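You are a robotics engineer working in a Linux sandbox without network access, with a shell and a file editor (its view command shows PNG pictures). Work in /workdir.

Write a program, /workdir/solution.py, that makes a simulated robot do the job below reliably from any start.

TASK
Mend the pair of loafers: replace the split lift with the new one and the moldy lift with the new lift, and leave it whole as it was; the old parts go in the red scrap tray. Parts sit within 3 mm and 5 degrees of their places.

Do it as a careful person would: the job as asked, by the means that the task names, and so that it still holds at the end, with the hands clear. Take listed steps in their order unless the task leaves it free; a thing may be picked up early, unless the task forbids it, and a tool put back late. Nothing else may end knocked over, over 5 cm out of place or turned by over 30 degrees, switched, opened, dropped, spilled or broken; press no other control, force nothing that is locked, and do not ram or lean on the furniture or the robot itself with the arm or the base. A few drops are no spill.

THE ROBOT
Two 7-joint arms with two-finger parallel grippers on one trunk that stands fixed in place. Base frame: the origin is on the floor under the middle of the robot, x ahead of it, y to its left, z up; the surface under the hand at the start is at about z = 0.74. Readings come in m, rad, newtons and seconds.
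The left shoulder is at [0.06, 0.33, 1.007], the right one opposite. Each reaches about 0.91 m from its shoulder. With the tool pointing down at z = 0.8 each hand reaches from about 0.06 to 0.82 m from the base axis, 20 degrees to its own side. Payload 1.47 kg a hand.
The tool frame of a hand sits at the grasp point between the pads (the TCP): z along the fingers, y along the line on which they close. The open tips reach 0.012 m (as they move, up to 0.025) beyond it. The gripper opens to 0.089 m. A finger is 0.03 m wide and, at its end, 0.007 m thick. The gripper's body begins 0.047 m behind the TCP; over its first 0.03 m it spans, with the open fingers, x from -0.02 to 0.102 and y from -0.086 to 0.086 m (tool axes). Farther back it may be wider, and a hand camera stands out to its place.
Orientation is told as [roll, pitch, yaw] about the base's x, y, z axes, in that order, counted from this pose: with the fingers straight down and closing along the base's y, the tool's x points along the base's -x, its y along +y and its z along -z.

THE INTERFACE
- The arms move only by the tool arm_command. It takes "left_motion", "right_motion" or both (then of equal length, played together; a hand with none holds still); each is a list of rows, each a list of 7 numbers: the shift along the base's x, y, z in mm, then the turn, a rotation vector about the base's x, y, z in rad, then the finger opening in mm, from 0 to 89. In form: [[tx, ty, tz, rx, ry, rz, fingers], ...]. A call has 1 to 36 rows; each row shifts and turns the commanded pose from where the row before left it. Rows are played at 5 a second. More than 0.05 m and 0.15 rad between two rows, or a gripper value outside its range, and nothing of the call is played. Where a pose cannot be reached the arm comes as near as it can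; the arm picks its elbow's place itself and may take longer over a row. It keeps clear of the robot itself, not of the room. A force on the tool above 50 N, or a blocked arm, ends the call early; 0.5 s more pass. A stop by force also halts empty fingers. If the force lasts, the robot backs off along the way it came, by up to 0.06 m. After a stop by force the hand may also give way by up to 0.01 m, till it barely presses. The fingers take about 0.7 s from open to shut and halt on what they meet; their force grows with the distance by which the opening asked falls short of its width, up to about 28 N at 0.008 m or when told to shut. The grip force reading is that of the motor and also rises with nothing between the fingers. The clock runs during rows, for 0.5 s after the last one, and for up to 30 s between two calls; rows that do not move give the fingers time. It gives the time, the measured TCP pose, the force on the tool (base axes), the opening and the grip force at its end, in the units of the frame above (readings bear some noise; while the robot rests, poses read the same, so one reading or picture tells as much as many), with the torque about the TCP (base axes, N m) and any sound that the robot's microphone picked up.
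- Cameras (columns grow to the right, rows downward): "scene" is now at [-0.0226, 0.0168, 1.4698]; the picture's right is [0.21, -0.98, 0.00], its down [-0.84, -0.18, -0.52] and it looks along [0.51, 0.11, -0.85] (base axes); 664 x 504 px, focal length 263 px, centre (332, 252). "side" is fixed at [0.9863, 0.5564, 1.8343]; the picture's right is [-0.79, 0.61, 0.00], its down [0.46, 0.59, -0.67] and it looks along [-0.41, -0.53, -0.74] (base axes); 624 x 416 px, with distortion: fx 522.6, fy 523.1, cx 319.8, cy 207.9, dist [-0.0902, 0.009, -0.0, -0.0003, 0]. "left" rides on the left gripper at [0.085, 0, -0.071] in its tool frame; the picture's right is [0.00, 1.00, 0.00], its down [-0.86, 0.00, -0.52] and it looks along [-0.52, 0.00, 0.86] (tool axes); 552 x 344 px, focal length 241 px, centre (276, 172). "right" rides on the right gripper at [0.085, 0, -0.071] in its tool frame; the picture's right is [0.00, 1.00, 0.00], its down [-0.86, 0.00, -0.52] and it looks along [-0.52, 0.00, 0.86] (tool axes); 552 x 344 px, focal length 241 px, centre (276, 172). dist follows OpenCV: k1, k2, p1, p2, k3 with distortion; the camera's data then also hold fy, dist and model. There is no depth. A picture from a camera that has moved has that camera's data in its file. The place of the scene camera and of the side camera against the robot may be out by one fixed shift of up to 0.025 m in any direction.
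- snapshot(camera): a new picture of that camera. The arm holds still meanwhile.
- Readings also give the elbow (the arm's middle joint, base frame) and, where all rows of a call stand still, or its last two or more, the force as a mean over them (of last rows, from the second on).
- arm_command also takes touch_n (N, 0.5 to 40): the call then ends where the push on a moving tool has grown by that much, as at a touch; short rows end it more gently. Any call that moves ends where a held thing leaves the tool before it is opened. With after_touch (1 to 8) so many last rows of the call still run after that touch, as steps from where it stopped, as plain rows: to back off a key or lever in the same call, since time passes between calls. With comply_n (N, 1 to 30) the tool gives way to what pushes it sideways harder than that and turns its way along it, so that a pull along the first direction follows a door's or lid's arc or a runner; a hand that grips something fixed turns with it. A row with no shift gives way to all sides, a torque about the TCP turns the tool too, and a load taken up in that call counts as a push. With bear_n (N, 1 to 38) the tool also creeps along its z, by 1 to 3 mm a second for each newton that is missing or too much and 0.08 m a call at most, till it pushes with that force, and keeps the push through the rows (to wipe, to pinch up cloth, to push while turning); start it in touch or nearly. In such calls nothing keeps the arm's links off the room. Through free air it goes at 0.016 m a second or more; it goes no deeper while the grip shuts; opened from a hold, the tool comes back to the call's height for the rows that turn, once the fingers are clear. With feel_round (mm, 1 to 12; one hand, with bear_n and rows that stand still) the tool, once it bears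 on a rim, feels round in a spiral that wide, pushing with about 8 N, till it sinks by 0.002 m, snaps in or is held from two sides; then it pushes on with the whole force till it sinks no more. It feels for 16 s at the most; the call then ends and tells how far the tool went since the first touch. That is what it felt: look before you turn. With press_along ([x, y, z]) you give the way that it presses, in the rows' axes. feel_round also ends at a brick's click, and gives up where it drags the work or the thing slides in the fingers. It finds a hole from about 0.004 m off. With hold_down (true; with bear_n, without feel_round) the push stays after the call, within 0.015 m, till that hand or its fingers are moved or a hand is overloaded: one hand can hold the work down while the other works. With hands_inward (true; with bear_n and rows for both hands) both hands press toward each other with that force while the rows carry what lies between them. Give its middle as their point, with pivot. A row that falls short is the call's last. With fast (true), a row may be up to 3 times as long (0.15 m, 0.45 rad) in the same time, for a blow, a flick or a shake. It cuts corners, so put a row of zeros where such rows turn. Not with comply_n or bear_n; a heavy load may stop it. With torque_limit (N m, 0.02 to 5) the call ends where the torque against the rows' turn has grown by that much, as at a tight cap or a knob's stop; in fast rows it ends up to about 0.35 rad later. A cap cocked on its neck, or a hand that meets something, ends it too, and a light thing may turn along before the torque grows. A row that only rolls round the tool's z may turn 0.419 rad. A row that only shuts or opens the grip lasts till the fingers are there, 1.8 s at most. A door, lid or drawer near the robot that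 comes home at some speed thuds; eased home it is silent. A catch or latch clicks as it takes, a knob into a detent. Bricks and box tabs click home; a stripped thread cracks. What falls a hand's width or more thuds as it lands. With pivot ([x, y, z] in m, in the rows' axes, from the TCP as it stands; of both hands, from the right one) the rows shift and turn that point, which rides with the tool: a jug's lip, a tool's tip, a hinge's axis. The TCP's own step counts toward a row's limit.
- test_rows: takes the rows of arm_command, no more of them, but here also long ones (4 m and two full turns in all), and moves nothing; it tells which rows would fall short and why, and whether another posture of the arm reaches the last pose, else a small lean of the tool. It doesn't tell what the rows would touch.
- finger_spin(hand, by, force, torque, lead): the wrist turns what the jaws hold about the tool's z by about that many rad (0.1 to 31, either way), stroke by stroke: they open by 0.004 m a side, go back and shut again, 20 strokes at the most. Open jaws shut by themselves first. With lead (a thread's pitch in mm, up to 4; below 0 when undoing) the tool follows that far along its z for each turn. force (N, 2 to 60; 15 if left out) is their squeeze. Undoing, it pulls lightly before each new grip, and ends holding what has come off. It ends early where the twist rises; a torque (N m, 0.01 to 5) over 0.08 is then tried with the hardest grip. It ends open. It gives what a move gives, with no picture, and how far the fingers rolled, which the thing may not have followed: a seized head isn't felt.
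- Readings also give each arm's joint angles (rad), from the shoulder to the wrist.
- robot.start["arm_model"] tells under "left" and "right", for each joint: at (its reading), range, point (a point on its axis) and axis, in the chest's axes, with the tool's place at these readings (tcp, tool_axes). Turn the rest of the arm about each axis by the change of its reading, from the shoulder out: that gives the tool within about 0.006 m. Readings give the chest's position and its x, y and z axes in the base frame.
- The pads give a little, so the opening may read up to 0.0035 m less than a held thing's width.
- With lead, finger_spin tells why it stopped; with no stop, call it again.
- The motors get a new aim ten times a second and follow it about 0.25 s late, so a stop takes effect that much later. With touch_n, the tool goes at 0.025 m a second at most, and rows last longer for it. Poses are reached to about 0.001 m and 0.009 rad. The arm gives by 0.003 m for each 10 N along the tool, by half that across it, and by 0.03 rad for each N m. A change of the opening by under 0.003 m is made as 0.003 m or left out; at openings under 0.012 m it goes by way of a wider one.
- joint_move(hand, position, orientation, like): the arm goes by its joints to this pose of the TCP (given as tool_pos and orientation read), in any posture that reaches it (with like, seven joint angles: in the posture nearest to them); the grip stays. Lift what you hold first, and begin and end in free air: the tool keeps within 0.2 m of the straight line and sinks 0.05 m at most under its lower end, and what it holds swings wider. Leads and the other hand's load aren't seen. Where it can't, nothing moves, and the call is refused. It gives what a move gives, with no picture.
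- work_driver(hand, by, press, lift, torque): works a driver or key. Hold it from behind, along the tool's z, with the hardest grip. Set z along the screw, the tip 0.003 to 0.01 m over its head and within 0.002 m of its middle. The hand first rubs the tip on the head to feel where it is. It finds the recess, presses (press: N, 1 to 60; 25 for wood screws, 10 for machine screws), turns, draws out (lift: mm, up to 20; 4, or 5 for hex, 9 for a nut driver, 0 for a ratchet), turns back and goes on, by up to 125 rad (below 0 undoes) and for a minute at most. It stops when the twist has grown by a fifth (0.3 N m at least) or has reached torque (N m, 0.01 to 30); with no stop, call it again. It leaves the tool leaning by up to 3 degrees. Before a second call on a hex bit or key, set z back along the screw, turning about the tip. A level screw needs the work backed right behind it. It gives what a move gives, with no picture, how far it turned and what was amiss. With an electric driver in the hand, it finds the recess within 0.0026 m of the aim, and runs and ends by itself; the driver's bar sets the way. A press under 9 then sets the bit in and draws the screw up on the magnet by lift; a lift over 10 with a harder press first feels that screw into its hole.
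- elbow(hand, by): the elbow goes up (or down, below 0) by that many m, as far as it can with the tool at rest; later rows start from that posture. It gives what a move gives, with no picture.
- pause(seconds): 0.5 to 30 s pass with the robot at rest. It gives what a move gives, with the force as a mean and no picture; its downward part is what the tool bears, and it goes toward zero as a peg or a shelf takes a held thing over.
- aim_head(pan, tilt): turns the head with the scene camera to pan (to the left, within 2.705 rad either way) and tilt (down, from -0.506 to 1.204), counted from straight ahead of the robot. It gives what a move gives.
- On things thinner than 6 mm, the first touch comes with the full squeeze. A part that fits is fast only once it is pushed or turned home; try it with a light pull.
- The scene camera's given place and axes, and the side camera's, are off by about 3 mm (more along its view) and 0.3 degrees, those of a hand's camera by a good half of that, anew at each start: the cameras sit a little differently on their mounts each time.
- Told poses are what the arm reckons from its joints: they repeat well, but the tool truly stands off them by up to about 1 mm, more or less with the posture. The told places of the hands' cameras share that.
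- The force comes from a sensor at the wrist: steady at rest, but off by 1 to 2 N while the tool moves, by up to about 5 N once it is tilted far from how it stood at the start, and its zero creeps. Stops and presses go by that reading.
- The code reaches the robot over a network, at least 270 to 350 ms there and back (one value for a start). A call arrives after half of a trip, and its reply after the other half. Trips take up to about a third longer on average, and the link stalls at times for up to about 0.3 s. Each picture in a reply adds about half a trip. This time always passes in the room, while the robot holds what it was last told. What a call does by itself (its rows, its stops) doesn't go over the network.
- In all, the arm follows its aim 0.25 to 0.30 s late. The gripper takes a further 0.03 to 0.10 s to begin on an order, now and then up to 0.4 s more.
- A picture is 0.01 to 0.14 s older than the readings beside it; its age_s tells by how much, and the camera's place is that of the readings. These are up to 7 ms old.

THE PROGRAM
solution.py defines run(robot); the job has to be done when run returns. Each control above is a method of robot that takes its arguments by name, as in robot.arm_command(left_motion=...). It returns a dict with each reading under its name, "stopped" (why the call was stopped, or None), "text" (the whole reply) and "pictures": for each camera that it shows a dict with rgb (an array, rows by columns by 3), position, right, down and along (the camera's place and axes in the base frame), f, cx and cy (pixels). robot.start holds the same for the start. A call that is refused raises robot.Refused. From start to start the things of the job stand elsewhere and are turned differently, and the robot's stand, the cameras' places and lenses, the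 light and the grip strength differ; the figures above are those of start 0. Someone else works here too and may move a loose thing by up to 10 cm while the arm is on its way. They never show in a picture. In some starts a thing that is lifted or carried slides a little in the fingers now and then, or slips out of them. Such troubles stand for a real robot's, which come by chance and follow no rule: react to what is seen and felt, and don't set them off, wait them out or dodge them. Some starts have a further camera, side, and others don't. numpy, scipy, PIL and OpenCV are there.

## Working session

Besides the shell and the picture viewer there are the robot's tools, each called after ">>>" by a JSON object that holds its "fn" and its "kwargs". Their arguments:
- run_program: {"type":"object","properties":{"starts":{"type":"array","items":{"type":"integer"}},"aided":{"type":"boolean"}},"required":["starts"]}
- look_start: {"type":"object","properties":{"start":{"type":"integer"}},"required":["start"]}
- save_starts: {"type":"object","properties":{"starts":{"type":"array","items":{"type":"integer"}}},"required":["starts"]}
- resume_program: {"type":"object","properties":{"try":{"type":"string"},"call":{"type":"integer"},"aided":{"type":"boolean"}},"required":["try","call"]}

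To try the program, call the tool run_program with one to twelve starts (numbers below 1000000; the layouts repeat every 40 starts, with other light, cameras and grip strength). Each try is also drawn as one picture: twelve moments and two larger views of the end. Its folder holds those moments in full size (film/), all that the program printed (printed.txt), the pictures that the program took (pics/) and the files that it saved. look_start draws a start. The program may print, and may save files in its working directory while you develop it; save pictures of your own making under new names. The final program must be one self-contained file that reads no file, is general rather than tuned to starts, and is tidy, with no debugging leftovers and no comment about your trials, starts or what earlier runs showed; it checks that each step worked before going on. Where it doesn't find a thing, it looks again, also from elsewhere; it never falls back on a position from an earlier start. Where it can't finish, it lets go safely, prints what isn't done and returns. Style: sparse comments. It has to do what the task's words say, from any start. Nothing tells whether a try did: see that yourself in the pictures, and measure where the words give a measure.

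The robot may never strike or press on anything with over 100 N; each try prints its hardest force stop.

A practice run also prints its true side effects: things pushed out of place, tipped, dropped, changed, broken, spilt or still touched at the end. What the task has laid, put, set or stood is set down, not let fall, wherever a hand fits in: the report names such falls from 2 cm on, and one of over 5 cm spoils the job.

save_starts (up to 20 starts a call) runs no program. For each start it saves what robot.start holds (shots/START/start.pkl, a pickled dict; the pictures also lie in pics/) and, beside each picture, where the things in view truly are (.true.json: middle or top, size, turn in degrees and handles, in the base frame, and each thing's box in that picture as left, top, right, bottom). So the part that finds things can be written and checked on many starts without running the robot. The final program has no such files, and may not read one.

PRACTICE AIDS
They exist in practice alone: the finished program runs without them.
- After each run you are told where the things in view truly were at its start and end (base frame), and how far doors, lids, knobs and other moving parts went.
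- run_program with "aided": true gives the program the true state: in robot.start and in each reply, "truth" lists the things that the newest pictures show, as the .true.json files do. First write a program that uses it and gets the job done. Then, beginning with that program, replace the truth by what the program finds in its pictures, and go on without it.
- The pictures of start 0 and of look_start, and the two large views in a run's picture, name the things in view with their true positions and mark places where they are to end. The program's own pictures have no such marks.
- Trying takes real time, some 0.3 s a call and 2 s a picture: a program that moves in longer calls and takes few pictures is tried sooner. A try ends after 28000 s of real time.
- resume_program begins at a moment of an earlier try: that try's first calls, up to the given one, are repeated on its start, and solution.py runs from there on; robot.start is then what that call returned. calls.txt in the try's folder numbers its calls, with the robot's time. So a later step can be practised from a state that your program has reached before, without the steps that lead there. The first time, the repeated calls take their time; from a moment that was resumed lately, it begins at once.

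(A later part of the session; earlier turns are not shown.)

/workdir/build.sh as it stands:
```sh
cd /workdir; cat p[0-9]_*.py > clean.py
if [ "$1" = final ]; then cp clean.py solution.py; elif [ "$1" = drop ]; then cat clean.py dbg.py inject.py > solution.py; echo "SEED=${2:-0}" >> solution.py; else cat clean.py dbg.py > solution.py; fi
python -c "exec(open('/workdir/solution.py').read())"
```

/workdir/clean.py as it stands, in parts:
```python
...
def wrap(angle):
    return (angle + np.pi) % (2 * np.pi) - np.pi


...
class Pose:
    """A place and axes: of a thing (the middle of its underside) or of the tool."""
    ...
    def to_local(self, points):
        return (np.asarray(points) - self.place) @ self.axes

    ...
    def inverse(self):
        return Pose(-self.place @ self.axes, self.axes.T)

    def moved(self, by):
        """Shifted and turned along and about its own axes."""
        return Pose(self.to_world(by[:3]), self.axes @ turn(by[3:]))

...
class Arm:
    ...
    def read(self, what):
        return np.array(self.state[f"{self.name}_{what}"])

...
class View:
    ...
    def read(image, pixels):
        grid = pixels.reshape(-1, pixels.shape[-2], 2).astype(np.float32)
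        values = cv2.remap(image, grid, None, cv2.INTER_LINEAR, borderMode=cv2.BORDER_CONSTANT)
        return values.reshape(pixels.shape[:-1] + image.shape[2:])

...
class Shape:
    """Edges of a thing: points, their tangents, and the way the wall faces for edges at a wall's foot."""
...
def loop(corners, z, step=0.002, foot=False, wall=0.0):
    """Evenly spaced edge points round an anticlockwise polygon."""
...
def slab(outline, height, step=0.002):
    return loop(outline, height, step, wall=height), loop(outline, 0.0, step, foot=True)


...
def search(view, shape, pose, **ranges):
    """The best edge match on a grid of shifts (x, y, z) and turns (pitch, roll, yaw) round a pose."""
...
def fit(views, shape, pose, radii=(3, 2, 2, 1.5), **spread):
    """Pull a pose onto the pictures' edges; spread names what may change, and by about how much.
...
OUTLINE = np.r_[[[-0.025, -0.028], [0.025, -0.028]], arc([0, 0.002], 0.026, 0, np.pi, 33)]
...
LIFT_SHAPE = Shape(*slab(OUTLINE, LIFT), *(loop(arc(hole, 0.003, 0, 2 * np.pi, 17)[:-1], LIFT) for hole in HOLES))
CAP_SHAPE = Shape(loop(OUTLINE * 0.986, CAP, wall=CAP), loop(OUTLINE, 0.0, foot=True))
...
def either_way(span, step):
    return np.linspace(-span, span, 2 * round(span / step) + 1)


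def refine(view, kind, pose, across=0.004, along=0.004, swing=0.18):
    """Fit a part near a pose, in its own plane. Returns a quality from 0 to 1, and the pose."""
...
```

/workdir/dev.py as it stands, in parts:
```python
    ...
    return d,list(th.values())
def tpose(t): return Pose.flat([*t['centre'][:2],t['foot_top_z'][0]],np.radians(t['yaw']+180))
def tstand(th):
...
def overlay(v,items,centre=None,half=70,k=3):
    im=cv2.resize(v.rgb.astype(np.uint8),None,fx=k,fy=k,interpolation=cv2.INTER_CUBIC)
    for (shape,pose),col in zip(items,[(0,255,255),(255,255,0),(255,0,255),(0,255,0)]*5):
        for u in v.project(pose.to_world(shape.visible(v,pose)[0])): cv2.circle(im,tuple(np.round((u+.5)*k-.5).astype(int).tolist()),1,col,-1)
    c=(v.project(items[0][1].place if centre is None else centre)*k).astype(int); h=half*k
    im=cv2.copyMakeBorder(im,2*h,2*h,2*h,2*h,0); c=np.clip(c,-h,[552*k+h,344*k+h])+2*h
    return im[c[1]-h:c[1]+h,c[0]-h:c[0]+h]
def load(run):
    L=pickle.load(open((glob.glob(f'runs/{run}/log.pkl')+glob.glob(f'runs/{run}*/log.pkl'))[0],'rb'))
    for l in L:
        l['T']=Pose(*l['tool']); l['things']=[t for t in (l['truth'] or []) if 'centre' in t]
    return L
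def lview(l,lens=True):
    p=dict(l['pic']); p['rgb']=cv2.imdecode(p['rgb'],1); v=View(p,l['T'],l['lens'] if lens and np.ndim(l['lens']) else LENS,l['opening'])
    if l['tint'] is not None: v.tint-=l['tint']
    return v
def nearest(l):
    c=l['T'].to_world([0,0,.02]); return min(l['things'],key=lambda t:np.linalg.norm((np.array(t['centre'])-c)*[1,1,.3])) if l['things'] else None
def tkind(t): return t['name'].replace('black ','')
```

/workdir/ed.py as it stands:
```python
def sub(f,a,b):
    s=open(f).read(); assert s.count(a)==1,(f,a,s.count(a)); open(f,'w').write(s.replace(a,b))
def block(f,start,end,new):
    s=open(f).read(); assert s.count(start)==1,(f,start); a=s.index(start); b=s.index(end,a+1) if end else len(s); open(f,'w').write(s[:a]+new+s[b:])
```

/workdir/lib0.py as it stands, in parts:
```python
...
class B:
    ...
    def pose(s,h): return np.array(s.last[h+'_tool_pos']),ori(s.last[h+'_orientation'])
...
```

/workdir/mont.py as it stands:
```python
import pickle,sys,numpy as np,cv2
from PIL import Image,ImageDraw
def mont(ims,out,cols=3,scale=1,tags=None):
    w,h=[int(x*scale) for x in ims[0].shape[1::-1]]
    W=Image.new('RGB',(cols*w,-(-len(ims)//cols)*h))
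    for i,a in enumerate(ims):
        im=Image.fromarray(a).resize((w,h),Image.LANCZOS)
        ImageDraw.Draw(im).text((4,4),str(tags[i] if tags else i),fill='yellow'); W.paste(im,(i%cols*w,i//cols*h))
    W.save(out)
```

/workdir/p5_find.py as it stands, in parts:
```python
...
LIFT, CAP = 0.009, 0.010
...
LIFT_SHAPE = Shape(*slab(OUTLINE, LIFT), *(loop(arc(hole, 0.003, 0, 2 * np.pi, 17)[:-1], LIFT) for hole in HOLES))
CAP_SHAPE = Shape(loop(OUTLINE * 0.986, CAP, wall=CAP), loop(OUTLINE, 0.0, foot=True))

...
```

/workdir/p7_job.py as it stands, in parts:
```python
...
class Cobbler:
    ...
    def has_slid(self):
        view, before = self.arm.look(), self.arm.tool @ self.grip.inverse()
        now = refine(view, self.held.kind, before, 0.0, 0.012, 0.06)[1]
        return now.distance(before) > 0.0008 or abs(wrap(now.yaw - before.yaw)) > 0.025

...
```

View /workdir/v/a.png

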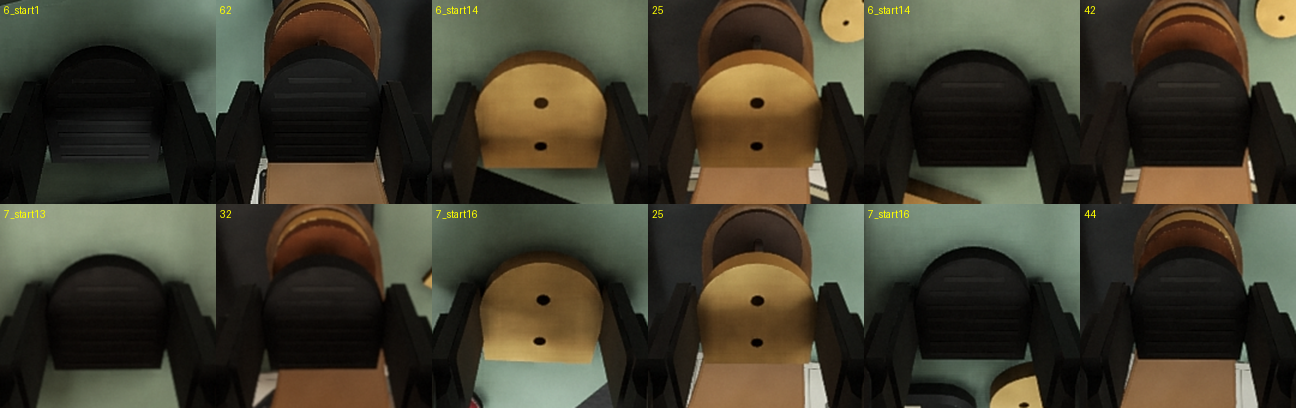

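```bash
cd /workdir && cat > t.py <<'E'
from dev import *
import re
ims=[];tags=[]
for f in sorted(glob.glob('runs/01[67]*/trace.txt')):
    ls=open(f).read().splitlines(); L=None
    for k,s in enumerate(ls):
        if 'has_slid() -> True' in s and 'heel cap' in ls[k-1]:
            L=L or load(f.split('/')[1]); i=int(re.search(r'pic(\d+)',s).group(1)); j=max(n for n in range(i) if L[n]['tag']=='close')
            G=Pose(*L[i]['held'][1])
            for n in (j,i):
                v=lview(L[n]); p=L[n]['T']@G.inverse()
                if n==i: p=refine(v,'heel cap',p,0.,.012,.06)[1]
                v.rgb=255*(v.rgb/255)**.55
                ims.append(overlay(v,[(CAP_SHAPE,p)],half=72,k=3)); tags.append(f'{f[7:-10]} {n}')
mont(ims[:12],'v/a.png',4,.75,tags)
E
python t.py
```

```text
(no output)
```

View /workdir/v/a.png

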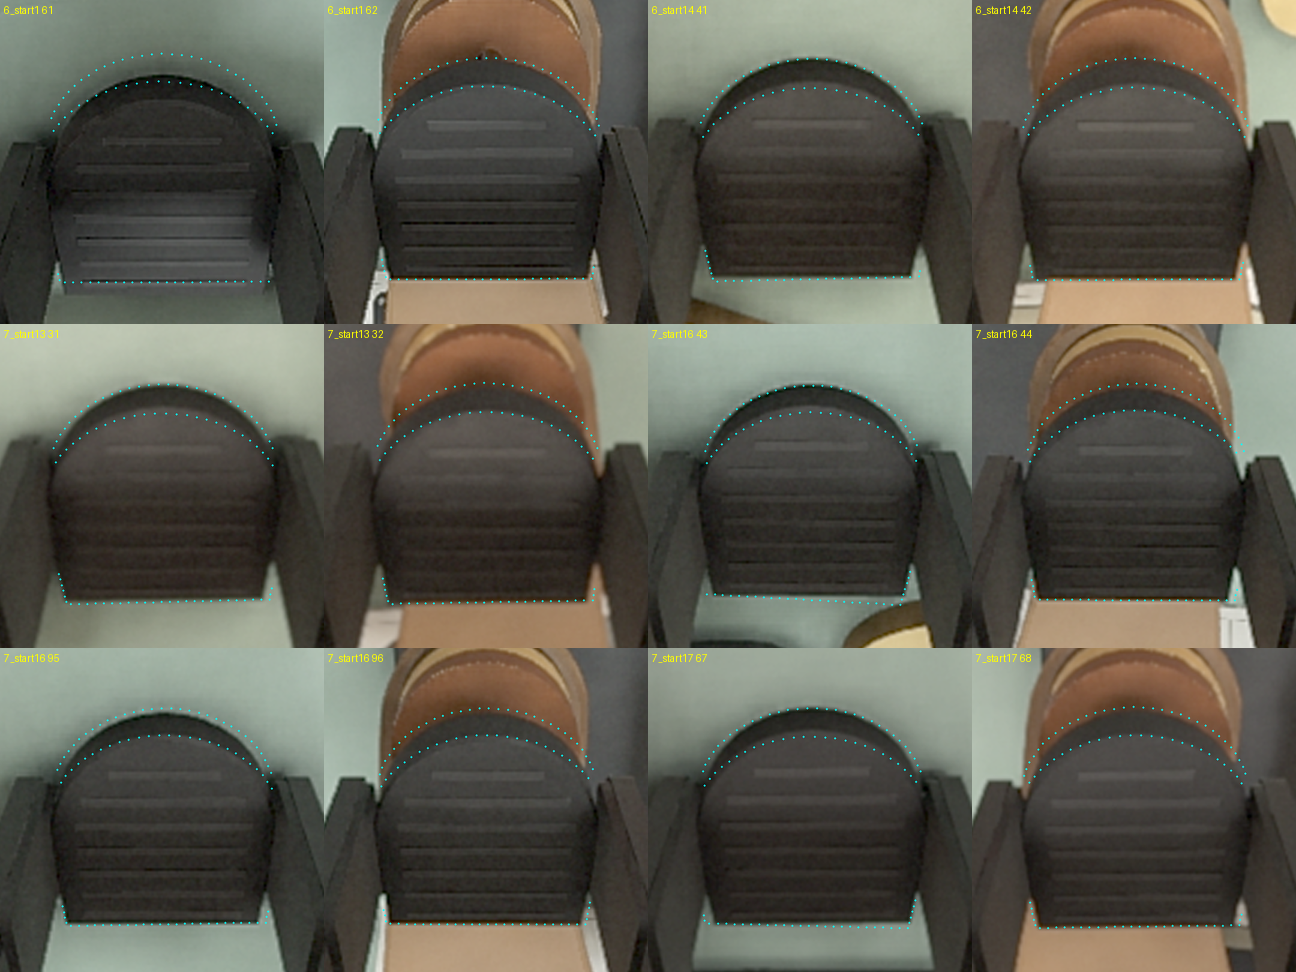

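```bash
cd /workdir && cat > t.py <<'E'
from dev import *
import dev
D=[]
for f in sorted(glob.glob('runs/01[67]*/log.pkl')):
    L=load(f.split('/')[1])
    for i,l in enumerate(L):
        if l['tag']=='has_slid' and l['held'][0]=='heel cap' and L[i-1]['tag']=='close':
            c=L[i-1]; p=tpose(nearest(c)); p=p.moved([p.to_local(c['T'].place)[0],0,0,0,0,0])
            D.append((lview(c),c['T'],p,lview(l),l['T']))
print(len(D))
def inset(d): 
    n=OUTLINE-[0,0]; return OUTLINE*(1-d/np.array([.026,.028]))
def ev(sh,**sp):
    R=[]
    for v,T,p,w,U in D:
        def rf(v,p,al):
            q=search(v,sh,p,y=either_way(al,.0014),yaw=either_way(.06,.06)); return fit([v],sh,q,x=1e-6,y=al,**sp)
        a,s=rf(v,p.moved([0,.0007,0,0,0,0]),.006); b0=U@(T.inverse()@a); b,s2=rf(w,b0,.012)
        R.append((s,s2,1000*p.to_local(a.place)[1],np.degrees(wrap(a.yaw-T.yaw-np.pi/2*np.sign(wrap(a.yaw-T.yaw)))),1000*b0.to_local(b.place)[1],np.degrees(wrap(b.yaw-b0.yaw))))
    R=np.array(R); return f'sup {R[:,0].mean():.2f} {R[:,1].mean():.2f} y {R[:,2].mean():.1f} yaw sd {R[:,3].std():.2f} | dy {R[:,4].mean():.2f} sd {R[:,4].std():.2f} max {np.abs(R[:,4]).max():.1f} dyaw sd {R[:,5].std():.2f} max {np.abs(R[:,5]).max():.1f}'
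print('now',ev(CAP_SHAPE,yaw=.1))
for h in (.008,.009,.01):
  for d in (.0002,.0005,.0008):
    print(h,d,ev(Shape(*slab(inset(d),h)),yaw=.1))
print('z',ev(Shape(*slab(inset(.0005),.009)),yaw=.03,z=.001))
E
python t.py
```

```text
40
now sup 0.44 0.46 y -0.1 yaw sd 0.87 | dy 0.05 sd 0.73 max 4.2 dyaw sd 0.73 max 3.3
0.008 0.0002 sup 0.49 0.44 y -1.3 yaw sd 1.15 | dy -0.21 sd 0.64 max 3.6 dyaw sd 0.70 max 1.8
0.008 0.0005 sup 0.49 0.45 y -1.0 yaw sd 1.98 | dy -0.82 sd 1.09 max 2.3 dyaw sd 1.02 max 5.4
0.008 0.0008 sup 0.53 0.45 y -0.6 yaw sd 2.11 | dy -1.14 sd 1.33 max 2.9 dyaw sd 0.96 max 4.5
0.009 0.0002 sup 0.60 0.57 y -0.9 yaw sd 0.71 | dy 0.00 sd 0.67 max 4.1 dyaw sd 0.40 max 1.4
0.009 0.0005 sup 0.57 0.49 y -1.0 yaw sd 0.87 | dy 0.08 sd 0.18 max 0.4 dyaw sd 0.55 max 1.2
0.009 0.0008 sup 0.51 0.46 y -0.4 yaw sd 1.27 | dy -0.23 sd 0.81 max 1.8 dyaw sd 0.49 max 1.4
0.01 0.0002 sup 0.47 0.49 y -0.1 yaw sd 1.45 | dy 0.05 sd 0.73 max 4.3 dyaw sd 0.86 max 2.8
0.01 0.0005 sup 0.53 0.52 y -0.3 yaw sd 0.70 | dy 0.16 sd 0.10 max 0.4 dyaw sd 0.40 max 1.5
0.01 0.0008 sup 0.61 0.55 y -0.5 yaw sd 0.55 | dy 0.10 sd 0.11 max 0.3 dyaw sd 0.34 max 0.8
z sup 0.62 0.59 y -0.2 yaw sd 0.54 | dy 0.46 sd 0.23 max 1.0 dyaw sd 0.30 max 0.9
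```

```bash
cd /workdir && python - <<'E'
s=open('t.py').read(); s=s[:s.index("print('now'")]+'''
for h,d in ((.0095,.0005),(.0095,.0007),(.01,.0007),(.01,.001),(.0105,.001)):
    print(h,d,ev(Shape(*slab(inset(d),h)),yaw=.1))
def cal(v,sh,pose):
    p=search(v,sh,pose,x=either_way(.005,.001),y=either_way(.013,.001),z=either_way(.006,.0012))
    seen,sup=fit([v],sh,p,x=.003,y=.005,z=.003,yaw=.03); return [*(1000*pose.to_local(seen.place)),sup]
C=[]
for f in sorted(glob.glob('runs/017*/log.pkl')):
    L=[l for l in load(f.split('/')[1]) if l['tag']=='close'][:2]; P=[tpose(nearest(l)) for l in L]; P=[p.moved([p.to_local(l['T'].place)[0],0,0,0,0,0]) for p,l in zip(P,L)]
    b=np.array(cal(lview(L[1],False),LIFT_SHAPE,P[1]))*[1,1,1,0]
    C.append([cal(lview(L[0],False),Shape(*slab(OUTLINE*k,h)),P[0])-b for k,h in ((.98,.0095),(.975,.01),(.97,.01))])
print(np.round(np.median(C,0),2),np.round(np.std(C,0),2))
'''
open('t.py','w').write(s)
E
python t.py
```

```text
40
0.0095 0.0005 sup 0.59 0.54 y -0.7 yaw sd 0.57 | dy 0.01 sd 0.67 max 4.1 dyaw sd 0.40 max 1.6
0.0095 0.0007 sup 0.60 0.51 y -0.8 yaw sd 0.64 | dy 0.05 sd 0.21 max 0.5 dyaw sd 0.64 max 2.5
0.01 0.0007 sup 0.58 0.54 y -0.4 yaw sd 0.65 | dy 0.13 sd 0.11 max 0.4 dyaw sd 0.39 max 1.5
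0.01 0.001 sup 0.62 0.53 y -0.5 yaw sd 0.45 | dy 0.04 sd 0.24 max 0.9 dyaw sd 0.56 max 2.5
0.0105 0.001 sup 0.64 0.56 y -0.2 yaw sd 0.61 | dy 0.14 sd 0.11 max 0.4 dyaw sd 0.35 max 1.2
[[-0.05  1.15  1.39  0.74]
 [-0.03  1.2   0.99  0.7 ]
 [-0.04  1.54  1.37  0.7 ]] [[0.21 0.86 0.25 0.03]
 [0.22 0.8  0.24 0.03]
 [0.22 0.98 0.24 0.03]]
```

```bash
cd /workdir && cat > t.py <<'E'
from ed import *
sub('p5_find.py','CAP_SHAPE = Shape(loop(OUTLINE * 0.986, CAP, wall=CAP), loop(OUTLINE, 0.0, foot=True))','CAP_SHAPE = Shape(*slab(OUTLINE * 0.972, CAP))  # black things look a little small')
sub('p7_job.py','before.yaw)) > 0.025','before.yaw)) > 0.03')
E
python t.py; sh build.sh drop 0; cat > drops.py <<'E'
from dev import *
import re
for f in sorted(glob.glob(f'runs/{sys.argv[1]}_start*/trace.txt')):
    ls=open(f).read().splitlines(); L=load(f.split('/')[1]); S=Pose(*L[3]['stand']); ks=[k for k,s in enumerate(ls) if s.startswith('DROP') or 'Trouble a part slipped' in s and s[0]!=' ' and not any(x.startswith('DROP') for x in ls[max(0,k-6):k])]
    for k in ks:
        i=int(re.search(r'pic ?(\d+)',ls[k]).group(1)); kind=L[min(i+1,len(L)-1)]['held'] or L[i]['held']; kind=kind[0] if kind else '?'
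        before={tuple(np.round(t['centre'],2)) for l in L[:i] for t in l['things']}
        new=[t for l in L[i:i+9] for t in l['things'] if tkind(t)==kind and tuple(np.round(t['centre'],2)) not in before]
        t=new[-1] if new else None; ev=[]
        for s in ls[k+1:]:
            if s.startswith('DROP') or re.match(r'(park|scrap|put_on)\(',s): break
            if s[0]!=' ' and '!!' in s and 'slipped' not in s: ev.append(s.split('Trouble')[-1].split('[')[0].replace(kind,'').replace('the ','').strip()[:22])
        else: ev.append('END')
        print(f[5:-10].replace('start',''),'real' if not ls[k].startswith('DROP') else '',kind,'pic',i,t and np.round(1000*S.to_local(t['centre'])).astype(int),t and round(1000*np.diff(t['foot_top_z'])[0]),'; '.join(ev[:5]+ev[5:][-1:]))
E
```

```text
(no output)
```

>>> {"fn": "run_program", "kwargs": {"starts": [2,6,8,10,11,19,20,21,23,24,25,26], "aided": true}}

```text
start 2: the program ran to its end; ended at 870 s after 503 calls; force stops 0; side effects: none; picture: runs/018_start2/film.png
truly, at the start (base frame, m): new lift middle [0.697, 0.098, 0.744], turned -151.0 degrees; brown lift middle [0.578, -0.038, 0.851], turned -180.0 degrees; new lift middle [0.665, -0.037, 0.744], turned -138.0 degrees; brown lift middle [0.442, -0.038, 0.851], turned -180.0 degrees; black heel cap middle [0.578, -0.038, 0.861], turned -180.0 degrees; black heel cap middle [0.442, -0.038, 0.861], turned -180.0 degrees; split lift middle [0.578, -0.038, 0.842], turned -180.0 degrees; moldy lift middle [0.442, -0.038, 0.842], turned -180.0 degrees; red scrap tray top [0.4, 0.12, 0.744], turned -180.0 degrees; leaflet middle [0.512, -0.372, 0.873], turned -179.0 degrees; red scrap tray middle [0.4, 0.12, 0.752], turned -180.0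 degrees
truly, at the end (base frame, m): 
Setback: a part slipped out of the left hand.
Setback: a part slipped out of the left hand.
Setback: a part slipped out of the right hand.
Setback: a part slipped out of the left hand.
Both loafers are mended and the old lifts are in the tray.

start 6: the program ran to its end; ended at 465 s after 245 calls; force stops 0; side effects: none; picture: runs/018_start6/film.png
truly, at the start (base frame, m): new lift middle [0.639, 0.074, 0.744], turned 145.0 degrees; brown lift middle [0.528, -0.088, 0.851], turned 180.0 degrees; new lift middle [0.482, 0.063, 0.744], turned -153.0 degrees; brown lift middle [0.392, -0.088, 0.851], turned 180.0 degrees; black heel cap middle [0.528, -0.088, 0.861], turned 180.0 degrees; black heel cap middle [0.392, -0.088, 0.861], turned 180.0 degrees; split lift middle [0.528, -0.088, 0.842], turned 180.0 degrees; moldy lift middle [0.392, -0.088, 0.842], turned 180.0 degrees; red scrap tray top [0.35, 0.07, 0.744], turned -180.0 degrees; red scrap tray middle [0.35, 0.07, 0.752], turned -180.0 degrees; leaflet middle [0.529, -0.386, 0.873], turned -175.0 degrees
truly, at the end (base frame, m): new lift middle [0.639, 0.074, 0.744], turned 144.0 degrees; brown lift middle [0.528, -0.088, 0.851], turned 180.0 degrees; new lift middle [0.528, -0.088, 0.842], turned -179.0 degrees; brown lift middle [0.392, -0.088, 0.851], turned 180.0 degrees; black heel cap middle [0.639, -0.023, 0.745], turned -180.0 degrees; black heel cap middle [0.392, -0.088, 0.861], turned 180.0 degrees; split lift middle [0.323, 0.069, 0.748], turned 180.0 degrees; moldy lift middle [0.392, -0.088, 0.842], turned 180.0 degrees; red scrap tray top [0.35, 0.07, 0.744], turned -180.0 degrees; leaflet middle [0.529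, -0.386, 0.873], turned -175.0 degrees; sign mast middle [0.765, -0.15, 0.834], turned 0.0 degrees; sign mast middle [0.83, -0.15, 0.834], turned -180.0 degrees; medium post middle [0.745, -0.075, 0.778], turned -180.0 degrees; short post middle [0.8, -0.075, 0.768], turned -180.0 degrees; long post middle [0.855, -0.075, 0.788], turned -180.0 degrees; pink baby loafer middle [0.736, 0.055, 0.765], turned -176.0 degrees
Setback: a part slipped out of the left hand.
Setback: the new lift is not where it was.
Setback: the right arm stopped on its way: stopped in row 5 (right hand): the force on the tool changed by as much as was asked; the commanded pose now lies on the row's line, as far along as the tool got.
Setback: the left arm stopped on its way: stopped in row 3 (left hand): the force on the tool changed by as much as was asked; the commanded pose now lies on the row's line, as far along as the tool got.
Setback: the right arm stopped on its way: stopped in row 3 (right hand): the force on the tool changed by as much as was asked; the commanded pose now lies on the row's line, as far along as the tool got.
Setback: the right arm stopped on its way: stopped in row 4 (right hand): the force on the tool changed by as much as was asked; the commanded pose now lies on the row's line, as far along as the tool got.
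Setback: the right arm stopped on its way: stopped in row 5 (right hand): the force on the tool changed by as much as was asked; the commanded pose now lies on the row's line, as far along as the tool got.
Setback: the left arm stopped on its way: stopped in row 3 (left hand): the force on the tool changed by as much as was asked; the commanded pose now lies on the row's line, as far along as the tool got.
Setback: the right arm stopped on its way: stopped in row 3 (right hand): the force on the tool changed by as much as was asked; the commanded pose now lies on the row's line, as far along as the tool got.
Setback: the right arm stopped on its way: stopped in row 5 (right hand): the force on the tool changed by as much as was asked; the commanded pose now lies on the row's line, as far along as the tool got.
Setback: the right arm stopped on its way: stopped in row 3 (right hand): the force on the tool changed by as much as was asked; the commanded pose now lies on the row's line, as far along as the tool got.
Not done: the heel with the split lift is not mended; the heel with the moldy lift is not mended; the moldy lift was not set down in the tray.

start 8: the program ran to its end; ended at 1167 s after 663 calls; force stops 0; side effects: none; picture: runs/018_start8/film.png
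truly, at the start (base frame, m): new lift middle [0.716, 0.034, 0.744], turned 3.0 degrees; brown lift middle [0.578, -0.038, 0.851], turned -180.0 degrees; new lift middle [0.634, 0.098, 0.744], turned -19.0 degrees; brown lift middle [0.442, -0.038, 0.851], turned -180.0 degrees; black heel cap middle [0.578, -0.038, 0.861], turned -180.0 degrees; black heel cap middle [0.442, -0.038, 0.861], turned -180.0 degrees; split lift middle [0.578, -0.038, 0.842], turned -180.0 degrees; moldy lift middle [0.442, -0.038, 0.842], turned -180.0 degrees; red scrap tray top [0.446, 0.11, 0.744], turned 14.0 degrees; leaflet middle [0.513, -0.361, 0.873], turned 177.0 degrees; red scrap tray middle [0.446, 0.11, 0.752], turned 14.0 degrees
truly, at the end (base frame, m): new lift middle [0.744, 0.026, 0.744], turned -55.0 degrees; brown lift middle [0.578, -0.038, 0.851], turned 180.0 degrees; new lift middle [0.578, -0.038, 0.842], turned 180.0 degrees; brown lift middle [0.442, -0.038, 0.851], turned -180.0 degrees; black heel cap middle [0.585, 0.098, 0.745], turned 0.0 degrees; black heel cap middle [0.442, -0.038, 0.861], turned -180.0 degrees; split lift middle [0.418, 0.101, 0.748], turned -166.0 degrees; moldy lift middle [0.442, -0.038, 0.842], turned -180.0 degrees; red scrap tray top [0.441, 0.109, 0.744], turned 14.0 degrees; red scrap tray middle [0.441, 0.109, 0.752], turned 14.0 degrees; pink baby loafer middle [0.786, 0.105, 0.765], turned -176.0 degrees; medium post middle [0.795, -0.025, 0.778], turned -180.0 degrees; sign mast middle [0.815, -0.1, 0.834], turned 0.0 degrees; yellow baby slip-on shoe middle [0.864, 0.105, 0.77], turned -178.0 degrees; short post middle [0.85, -0.025, 0.768], turned -180.0 degrees; sign mast middle [0.88, -0.1, 0.834], turned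 -180.0 degrees
Setback: a part slipped out of the left hand.
Setback: a part slipped out of the left hand.
Setback: a part slipped out of the left hand.
Setback: a part slipped out of the left hand.
Setback: a part slipped out of the left hand.
Not done: the heel with the split lift is not mended; the heel with the moldy lift is not mended; the moldy lift was not set down in the tray.

start 10: the program ran to its end; ended at 2054 s after 1213 calls; force stops 0; side effects: none; picture: runs/018_start10/film.png
truly, at the start (base frame, m): new lift middle [0.625, 0.013, 0.744], turned -146.0 degrees; brown lift middle [0.528, -0.088, 0.851], turned -180.0 degrees; new lift middle [0.524, 0.034, 0.744], turned -15.0 degrees; brown lift middle [0.392, -0.088, 0.851], turned -180.0 degrees; black heel cap middle [0.528, -0.088, 0.861], turned -180.0 degrees; black heel cap middle [0.392, -0.088, 0.861], turned -180.0 degrees; split lift middle [0.528, -0.088, 0.842], turned -180.0 degrees; moldy lift middle [0.392, -0.088, 0.842], turned -180.0 degrees; red scrap tray top [0.35, 0.07, 0.744], turned -180.0 degrees; leaflet middle [0.459, -0.414, 0.873], turned 180.0 degrees; red scrap tray middle [0.35, 0.07, 0.752], turned -180.0 degrees; sign mast middle [0.765, -0.15, 0.834], turned 0.0 degrees; medium post middle [0.745, -0.075, 0.778], turned -180.0 degrees
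truly, at the end (base frame, m): new lift middle [0.528, -0.088, 0.842], turned 180.0 degrees; brown lift middle [0.528, -0.088, 0.851], turned 180.0 degrees; new lift middle [0.392, -0.088, 0.842], turned 180.0 degrees; brown lift middle [0.392, -0.088, 0.851], turned -180.0 degrees; black heel cap middle [0.528, -0.088, 0.861], turned -180.0 degrees; black heel cap middle [0.487, 0.062, 0.745], turned 0.0 degrees; split lift middle [0.325, 0.069, 0.748], turned -180.0 degrees; moldy lift middle [0.383, 0.068, 0.748], turned -180.0 degrees; red scrap tray top [0.352, 0.07, 0.744], turned -180.0 degrees; red scrap tray middle [0.352, 0.07, 0.752], turned -180.0 degrees; pink baby loafer middle [0.736, 0.055, 0.765], turned -176.0 degrees; medium post middle [0.745, -0.075, 0.778], turned -180.0 degrees; sign mast middle [0.765, -0.15, 0.834], turned 0.0 degrees; yellow baby slip-on shoe middle [0.814, 0.055, 0.77], turned -178.0 degrees; short post middle [0.8, -0.075, 0.768], turned -180.0 degrees
Setback: a part slipped out of the left hand.
Setback: a part slipped out of the left hand.
Setback: a part slipped out of the left hand.
Setback: a part slipped out of the left hand.
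Setback: the brown lift is not where it was.
Setback: the heel cap does not go onto the pins.
Setback: the heel cap does not go onto the pins.
Setback: the heel cap does not go onto the pins.
Setback: the heel cap does not go onto the pins.
Setback: the heel cap does not go onto the pins.
Setback: the heel cap does not go onto the pins.
Setback: the heel cap does not go onto the pins.
Setback: the heel cap does not go onto the pins.
Not done: the heel with the moldy lift is not mended.

start 11: the program ran to its end; ended at 619 s after 311 calls; force stops 0; side effects: heel cap0 on the floor; picture: runs/018_start11/film.png
truly, at the start (base frame, m): new lift middle [0.638, 0.114, 0.744], turned 136.0 degrees; brown lift middle [0.528, -0.038, 0.851], turned -180.0 degrees; new lift middle [0.487, 0.104, 0.744], turned 80.0 degrees; brown lift middle [0.392, -0.038, 0.851], turned -180.0 degrees; black heel cap middle [0.528, -0.038, 0.861], turned -180.0 degrees; black heel cap middle [0.392, -0.038, 0.861], turned -180.0 degrees; split lift middle [0.528, -0.038, 0.842], turned -180.0 degrees; moldy lift middle [0.392, -0.038, 0.842], turned -180.0 degrees; red scrap tray top [0.35, 0.12, 0.744], turned -180.0 degrees; leaflet middle [0.526, -0.355, 0.873], turned -176.0 degrees; red scrap tray middle [0.35, 0.12, 0.752], turned -180.0 degrees
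truly, at the end (base frame, m): new lift middle [0.638, 0.114, 0.744], turned 136.0 degrees; brown lift middle [0.528, -0.038, 0.851], turned 180.0 degrees; new lift middle [0.528, -0.038, 0.842], turned 180.0 degrees; brown lift middle [0.392, -0.038, 0.851], turned -180.0 degrees; black heel cap middle [0.392, -0.038, 0.861], turned -180.0 degrees; split lift middle [0.323, 0.12, 0.748], turned -179.0 degrees; moldy lift middle [0.392, -0.038, 0.842], turned -180.0 degrees; red scrap tray top [0.35, 0.12, 0.744], turned -180.0 degrees; leaflet middle [0.526, -0.355, 0.873], turned -176.0 degrees; sign mast middle [0.765, -0.1, 0.834], turned 0.0 degrees; medium post middle [0.745, -0.025, 0.778], turned -180.0 degrees; red scrap tray middle [0.35, 0.12, 0.752], turned -180.0 degrees
Setback: a part slipped out of the left hand.
Setback: a part slipped out of the left hand.
Setback: the left arm stopped on its way: stopped in row 5 (left hand): the force on the tool changed by as much as was asked; the commanded pose now lies on the row's line, as far along as the tool got.
Setback: the heel cap is not where it was.
Setback: the left arm stopped on its way: stopped in row 5 (left hand): the force on the tool changed by as much as was asked; the commanded pose now lies on the row's line, as far along as the tool got.
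Setback: the left arm stopped on its way: stopped in row 6 (left hand): the force on the tool changed by as much as was asked; the commanded pose now lies on the row's line, as far along as the tool got.
Setback: the left arm stopped on its way: stopped in row 5 (left hand): the force on the tool changed by as much as was asked; the commanded pose now lies on the row's line, as far along as the tool got.
Setback: the left arm stopped on its way: stopped in row 5 (left hand): the force on the tool changed by as much as was asked; the commanded pose now lies on the row's line, as far along as the tool got.
Setback: the left arm stopped on its way: stopped in row 5 (left hand): the force on the tool changed by as much as was asked; the commanded pose now lies on the row's line, as far along as the tool got.
Setback: the left arm stopped on its way: stopped in row 6 (left hand): the force on the tool changed by as much as was asked; the commanded pose now lies on the row's line, as far along as the tool got.
Setback: the left arm stopped on its way: stopped in row 5 (left hand): the force on the tool changed by as much as was asked; the commanded pose now lies on the row's line, as far along as the tool got.
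Not done: the heel with the split lift is not mended; the heel with the moldy lift is not mended; the moldy lift was not set down in the tray.

start 19: the program ran to its end; ended at 1379 s after 749 calls; force stops 0; side effects: heel cap1 on the floor; picture: runs/018_start19/film.png
truly, at the start (base frame, m): new lift middle [0.674, 0.106, 0.744], turned 161.0 degrees; brown lift middle [0.578, -0.038, 0.851], turned -180.0 degrees; new lift middle [0.555, 0.079, 0.744], turned -13.0 degrees; brown lift middle [0.442, -0.038, 0.851], turned -180.0 degrees; black heel cap middle [0.578, -0.038, 0.861], turned -180.0 degrees; black heel cap middle [0.442, -0.038, 0.861], turned -180.0 degrees; split lift middle [0.578, -0.038, 0.842], turned -180.0 degrees; moldy lift middle [0.442, -0.038, 0.842], turned -180.0 degrees; red scrap tray top [0.4, 0.12, 0.744], turned -180.0 degrees; red scrap tray middle [0.4, 0.12, 0.752], turned -180.0 degrees; leaflet middle [0.608, -0.37, 0.873], turned -179.0 degrees
truly, at the end (base frame, m): new lift middle [0.578, -0.038, 0.842], turned 180.0 degrees; brown lift middle [0.578, -0.038, 0.851], turned -180.0 degrees; new lift middle [0.442, -0.038, 0.842], turned 180.0 degrees; brown lift middle [0.442, -0.038, 0.851], turned -180.0 degrees; black heel cap middle [0.578, -0.038, 0.861], turned 180.0 degrees; split lift middle [0.377, 0.12, 0.748], turned 179.0 degrees; moldy lift middle [0.433, 0.123, 0.748], turned 2.0 degrees; red scrap tray top [0.403, 0.12, 0.744], turned -180.0 degrees; red scrap tray middle [0.403, 0.12, 0.752], turned -180.0 degrees; leaflet middle [0.608, -0.37, 0.873], turned -179.0 degrees
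Setback: a part slipped out of the left hand.
Setback: a part slipped out of the left hand.
Setback: a part slipped out of the left hand.
Setback: a part slipped out of the left hand.
Setback: the heel cap is not where it was.
Setback: no heel cap was found within reach.
Setback: no heel cap was found within reach.
Setback: no heel cap was found within reach.
Setback: no heel cap was found within reach.
Setback: no heel cap was found within reach.
Setback: no heel cap was found within reach.
Setback: no heel cap was found within reach.
Setback: no heel cap was found within reach.
Not done: the heel with the moldy lift is not mended.

start 20: the program ran to its end; ended at 725 s after 408 calls; force stops 0; side effects: none; picture: runs/018_start20/film.png
truly, at the start (base frame, m): new lift middle [0.605, -0.131, 0.744], turned -86.0 degrees; brown lift middle [0.528, -0.088, 0.851], turned -180.0 degrees; new lift middle [0.512, 0.053, 0.744], turned 156.0 degrees; brown lift middle [0.392, -0.088, 0.851], turned -180.0 degrees; black heel cap middle [0.528, -0.088, 0.861], turned -180.0 degrees; black heel cap middle [0.392, -0.088, 0.861], turned -180.0 degrees; split lift middle [0.528, -0.088, 0.842], turned -180.0 degrees; moldy lift middle [0.392, -0.088, 0.842], turned -180.0 degrees; red scrap tray top [0.35, 0.07, 0.744], turned -180.0 degrees; red scrap tray middle [0.35, 0.07, 0.752], turned -180.0 degrees; leaflet middle [0.502, -0.393, 0.873], turned -177.0 degrees
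truly, at the end (base frame, m): 
Setback: a part slipped out of the left hand.
Setback: a part slipped out of the left hand.
Both loafers are mended and the old lifts are in the tray.

start 21: the program ran to its end; ended at 874 s after 520 calls; force stops 0; side effects: none; picture: runs/018_start21/film.png
truly, at the start (base frame, m): new lift middle [0.685, -0.09, 0.744], turned 89.0 degrees; brown lift middle [0.578, -0.088, 0.851], turned -180.0 degrees; new lift middle [0.602, 0.045, 0.744], turned -160.0 degrees; brown lift middle [0.442, -0.088, 0.851], turned -180.0 degrees; black heel cap middle [0.578, -0.088, 0.861], turned -180.0 degrees; black heel cap middle [0.442, -0.088, 0.861], turned -180.0 degrees; split lift middle [0.578, -0.088, 0.842], turned -180.0 degrees; moldy lift middle [0.442, -0.088, 0.842], turned -180.0 degrees; red scrap tray top [0.4, 0.07, 0.744], turned -180.0 degrees; red scrap tray middle [0.4, 0.07, 0.752], turned -180.0 degrees; leaflet middle [0.551, -0.394, 0.873], turned 174.0 degrees
truly, at the end (base frame, m): new lift middle [0.442, -0.088, 0.842], turned 180.0 degrees; brown lift middle [0.578, -0.088, 0.851], turned 180.0 degrees; new lift middle [0.578, -0.088, 0.842], turned 180.0 degrees; brown lift middle [0.442, -0.088, 0.851], turned 180.0 degrees; black heel cap middle [0.578, -0.088, 0.861], turned 179.0 degrees; black heel cap middle [0.442, -0.088, 0.861], turned 180.0 degrees; split lift middle [0.426, 0.072, 0.748], turned 179.0 degrees; moldy lift middle [0.368, 0.077, 0.748], turned 178.0 degrees; red scrap tray top [0.399, 0.074, 0.744], turned 178.0 degrees; red scrap tray middle [0.399, 0.074, 0.752], turned 178.0 degrees; leaflet middle [0.551, -0.394, 0.873], turned 174.0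 degrees; sign mast middle [0.815, -0.15, 0.834], turned 0.0 degrees; medium post middle [0.795, -0.075, 0.778], turned -180.0 degrees
Setback: a part slipped out of the left hand.
Setback: a part slipped out of the left hand.
Setback: a part slipped out of the left hand.
Setback: the heel cap is not where it was.
Setback: a part slipped out of the left hand.
Both loafers are mended and the old lifts are in the tray.

start 23: the program ran to its end; ended at 1714 s after 1010 calls; force stops 0; side effects: heel scrap was pushed out of place; heel old0 was dropped, not set down; picture: runs/018_start23/film.png
truly, at the start (base frame, m): new lift middle [0.693, 0.166, 0.744], turned -66.0 degrees; brown lift middle [0.648, 0.028, 0.851], turned -135.0 degrees; new lift middle [0.541, 0.089, 0.744], turned 106.0 degrees; brown lift middle [0.552, -0.068, 0.851], turned -135.0 degrees; black heel cap middle [0.648, 0.028, 0.861], turned -135.0 degrees; black heel cap middle [0.552, -0.068, 0.861], turned -135.0 degrees; split lift middle [0.648, 0.028, 0.842], turned -135.0 degrees; moldy lift middle [0.552, -0.068, 0.842], turned -135.0 degrees; red scrap tray top [0.477, -0.119, 0.744], turned -44.0 degrees; red scrap tray middle [0.477, -0.119, 0.752], turned -44.0 degrees
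truly, at the end (base frame, m): new lift middle [0.648, 0.029, 0.842], turned -135.0 degrees; brown lift middle [0.648, 0.028, 0.851], turned 45.0 degrees; new lift middle [0.377, 0.02, 0.744], turned -120.0 degrees; brown lift middle [0.455, 0.102, 0.744], turned -135.0 degrees; black heel cap middle [0.648, 0.028, 0.861], turned -135.0 degrees; black heel cap middle [0.458, 0.018, 0.745], turned -135.0 degrees; split lift middle [0.38, -0.079, 0.748], turned 79.0 degrees; moldy lift middle [0.434, -0.086, 0.748], turned -29.0 degrees; red scrap tray top [0.391, -0.069, 0.744], turned -29.0 degrees; red scrap tray middle [0.391, -0.069, 0.752], turned -29.0 degrees
Setback: a part slipped out of the left hand.
Setback: a part slipped out of the left hand.
Setback: something is in the way of the split lift.
Setback: something is in the way of the split lift.
Setback: something is in the way of the split lift.
Setback: a part slipped out of the left hand.
Setback: the new lift does not go onto the pins.
Setback: the new lift does not go onto the pins.
Setback: the new lift does not go onto the pins.
Setback: a part slipped out of the right hand.
Not done: the heel with the moldy lift is not mended; the split lift was not set down in the tray.

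start 24: the program ran to its end; ended at 1120 s after 602 calls; force stops 0; side effects: heel old1 was dropped, not set down; picture: runs/018_start24/film.png
truly, at the start (base frame, m): new lift middle [0.645, 0.017, 0.744], turned -105.0 degrees; brown lift middle [0.528, -0.038, 0.851], turned 180.0 degrees; new lift middle [0.573, 0.104, 0.744], turned 88.0 degrees; brown lift middle [0.392, -0.038, 0.851], turned 180.0 degrees; black heel cap middle [0.528, -0.038, 0.861], turned 180.0 degrees; black heel cap middle [0.392, -0.038, 0.861], turned 180.0 degrees; split lift middle [0.528, -0.038, 0.842], turned 180.0 degrees; moldy lift middle [0.392, -0.038, 0.842], turned 180.0 degrees; red scrap tray top [0.35, 0.12, 0.744], turned -180.0 degrees; leaflet middle [0.477, -0.337, 0.873], turned -179.0 degrees; red scrap tray middle [0.35, 0.12, 0.752], turned -180.0 degrees; sign mast middle [0.765, -0.1, 0.834], turned 0.0 degrees; medium post middle [0.745, -0.025, 0.778], turned -180.0 degrees
truly, at the end (base frame, m): new lift middle [0.392, -0.038, 0.842], turned 180.0 degrees; brown lift middle [0.528, -0.038, 0.851], turned 0.0 degrees; new lift middle [0.528, -0.038, 0.842], turned 180.0 degrees; brown lift middle [0.392, -0.038, 0.851], turned -180.0 degrees; black heel cap middle [0.528, -0.038, 0.861], turned 180.0 degrees; black heel cap middle [0.392, -0.038, 0.861], turned -180.0 degrees; split lift middle [0.326, 0.123, 0.748], turned 180.0 degrees; moldy lift middle [0.38, 0.125, 0.748], turned 90.0 degrees; red scrap tray top [0.352, 0.12, 0.744], turned -179.0 degrees; red scrap tray middle [0.352, 0.12, 0.752], turned -179.0 degrees; leaflet middle [0.477, -0.337, 0.873], turned -179.0 degrees; sign mast middle [0.765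, -0.1, 0.834], turned 0.0 degrees; medium post middle [0.745, -0.025, 0.778], turned -180.0 degrees
Setback: a part slipped out of the left hand.
Setback: a part slipped out of the left hand.
Setback: a part slipped out of the left hand.
Setback: a part slipped out of the left hand.
Setback: the left arm stopped on its way: stopped in row 5 (left hand): the force on the tool changed by as much as was asked; the commanded pose now lies on the row's line, as far along as the tool got.
Setback: the right arm stopped on its way: stopped in row 5 (right hand): the force on the tool changed by as much as was asked; the commanded pose now lies on the row's line, as far along as the tool got.
Setback: the right arm stopped on its way: stopped in row 5 (right hand): the force on the tool changed by as much as was asked; the commanded pose now lies on the row's line, as far along as the tool got.
Setback: a part slipped out of the left hand.
Setback: something is in the way of the moldy lift.
Setback: something is in the way of the moldy lift.
Setback: something is in the way of the moldy lift.
Setback: the left arm stopped on its way: stopped in row 3 (left hand): the force on the tool changed by as much as was asked; the commanded pose now lies on the row's line, as far along as the tool got.
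Not done: the moldy lift was not set down in the tray.

start 25: the program ran to its end; ended at 734 s after 405 calls; force stops 0; side effects: none; picture: runs/018_start25/film.png
truly, at the start (base frame, m): new lift middle [0.519, 0.079, 0.744], turned -58.0 degrees; brown lift middle [0.528, -0.038, 0.851], turned 180.0 degrees; new lift middle [0.308, -0.014, 0.744], turned 31.0 degrees; brown lift middle [0.392, -0.038, 0.851], turned 180.0 degrees; black heel cap middle [0.528, -0.038, 0.861], turned 180.0 degrees; black heel cap middle [0.392, -0.038, 0.861], turned 180.0 degrees; split lift middle [0.528, -0.038, 0.842], turned 180.0 degrees; moldy lift middle [0.392, -0.038, 0.842], turned 180.0 degrees; red scrap tray top [0.35, 0.12, 0.744], turned -180.0 degrees; leaflet middle [0.528, -0.318, 0.873], turned -171.0 degrees; red scrap tray middle [0.35, 0.12, 0.752], turned -180.0 degrees; sign mast middle [0.765, -0.1, 0.834], turned 0.0 degrees
truly, at the end (base frame, m): new lift middle [0.392, -0.038, 0.842], turned 180.0 degrees; brown lift middle [0.528, -0.038, 0.851], turned 180.0 degrees; new lift middle [0.528, -0.038, 0.842], turned 180.0 degrees; brown lift middle [0.392, -0.038, 0.851], turned 180.0 degrees; black heel cap middle [0.528, -0.038, 0.861], turned 179.0 degrees; black heel cap middle [0.392, -0.038, 0.861], turned 179.0 degrees; split lift middle [0.325, 0.124, 0.748], turned 180.0 degrees; moldy lift middle [0.383, 0.123, 0.748], turned -179.0 degrees; red scrap tray top [0.352, 0.12, 0.744], turned -180.0 degrees; red scrap tray middle [0.352, 0.12, 0.752], turned -180.0 degrees; leaflet middle [0.528, -0.318, 0.873], turned -171.0 degrees; sign mast middle [0.765, -0.1, 0.834], turned 0.0 degrees; medium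 post middle [0.745, -0.025, 0.778], turned -180.0 degrees
Setback: a part slipped out of the left hand.
Setback: a part slipped out of the left hand.
Setback: the heel cap does not sit on its heel.
Both loafers are mended and the old lifts are in the tray.

start 26: the program ran to its end; ended at 1380 s after 801 calls; force stops 0; side effects: none; picture: runs/018_start26/film.png
truly, at the start (base frame, m): new lift middle [0.76, -0.021, 0.744], turned 6.0 degrees; brown lift middle [0.628, -0.088, 0.851], turned -180.0 degrees; new lift middle [0.412, -0.185, 0.744], turned -56.0 degrees; brown lift middle [0.492, -0.088, 0.851], turned -180.0 degrees; black heel cap middle [0.628, -0.088, 0.861], turned -180.0 degrees; black heel cap middle [0.492, -0.088, 0.861], turned -180.0 degrees; split lift middle [0.628, -0.088, 0.842], turned -180.0 degrees; moldy lift middle [0.492, -0.088, 0.842], turned -180.0 degrees; red scrap tray top [0.45, 0.07, 0.744], turned -180.0 degrees; red scrap tray middle [0.45, 0.07, 0.752], turned -180.0 degrees; leaflet middle [0.634, -0.369, 0.873], turned 179.0 degrees
truly, at the end (base frame, m): new lift middle [0.628, -0.087, 0.842], turned 179.0 degrees; brown lift middle [0.628, -0.087, 0.851], turned 179.0 degrees; new lift middle [0.492, -0.088, 0.842], turned 180.0 degrees; brown lift middle [0.492, -0.088, 0.851], turned 0.0 degrees; black heel cap middle [0.628, -0.088, 0.861], turned 180.0 degrees; black heel cap middle [0.382, -0.035, 0.745], turned 15.0 degrees; split lift middle [0.427, 0.07, 0.748], turned 180.0 degrees; moldy lift middle [0.482, 0.074, 0.748], turned -180.0 degrees; red scrap tray top [0.452, 0.07, 0.744], turned -180.0 degrees; red scrap tray middle [0.452, 0.07, 0.752], turned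 -180.0 degrees
Setback: a part slipped out of the right hand.
Setback: the brown lift is not where it was.
Setback: a part slipped out of the left hand.
Setback: a part slipped out of the left hand.
Setback: a part slipped out of the left hand.
Not done: the heel with the moldy lift is not mended.
```

```bash
cd /workdir; python drops.py 018 2>&1 | cut -c1-170
```

```text
018_10  brown lift pic 13 [67 92 16] 15 
018_10  new lift pic 32 [160  82   4] 9 
018_10  brown lift pic 48 [ 67 103  15] 14 
018_10  heel cap pic 72 [-128   35   12] 30 
018_11  heel cap pic 10 [-798 1576 -735] 10 
018_11  new lift pic 34 [46 91 13] 31 
018_19  brown lift pic 13 [ 62 168   4] 9 
018_19  split lift pic 27 [-41  61  16] 9 
018_19  heel cap pic 57 [-815 1070 -735] 10 
018_19  moldy lift pic 78 [-126   33   11] 27 heel cap is not where 
018_2  split lift pic 16 [ 18 113  10] 19 
018_2  heel cap pic 50 [-219  -30    5] 10 
018_2  new lift pic 69 [  7 125  13] 9 
018_2  brown lift pic 102 None None 
018_20  new lift pic 21 None None 
018_20  new lift pic 66 None None 
018_21  brown lift pic 26 [ 41 153   4] 9 
018_21  brown lift pic 42 [109 194   4] 9 
018_21  heel cap pic 62 [-194   99   18] 48 
018_21  heel cap pic 103 [-191   89    5] 10 
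018_23  heel cap pic 10 [167 -25   5] 10 
018_23  split lift pic 23 [-167   48    8] 9 something is in way of; something is in way of; something is in way of
018_23  brown lift pic 49 None None 
018_23  new lift pic 134 [-90  73  16] 9 
018_24  brown lift pic 13 None None 
018_24 real brown lift pic 33 [147 128   4] 9 
018_24  brown lift pic 45 None None 
018_24  heel cap pic 75 [-50  40  38] 67 left arm stopped on it; right arm stopped on i; right arm stopped on i
018_24  moldy lift pic 95 [-82 163   8] 9 something is in way of; something is in way of; something is in way of
018_25  brown lift pic 13 [132 137   4] 9 
018_25  new lift pic 57 [ 47 125   4] 9 
018_26  heel cap pic 11 [ 28 132   5] 10 
018_26  brown lift pic 65 [ 12 156   4] 9 
018_26  brown lift pic 80 [ 1 53 16] 9 
018_26  heel cap pic 100 [-146  -18    5] 10 
018_6  brown lift pic 13 [137 115   4] 9 
018_8  heel cap pic 10 [ 63 100  11] 23 
018_8  new lift pic 36 [168 109   4] 9 
018_8  heel cap pic 61 [161   4   5] 10 
018_8  heel cap pic 76 [42 88 14] 29 
018_8 real heel cap pic 128 [ 36 207   5] 10 
```

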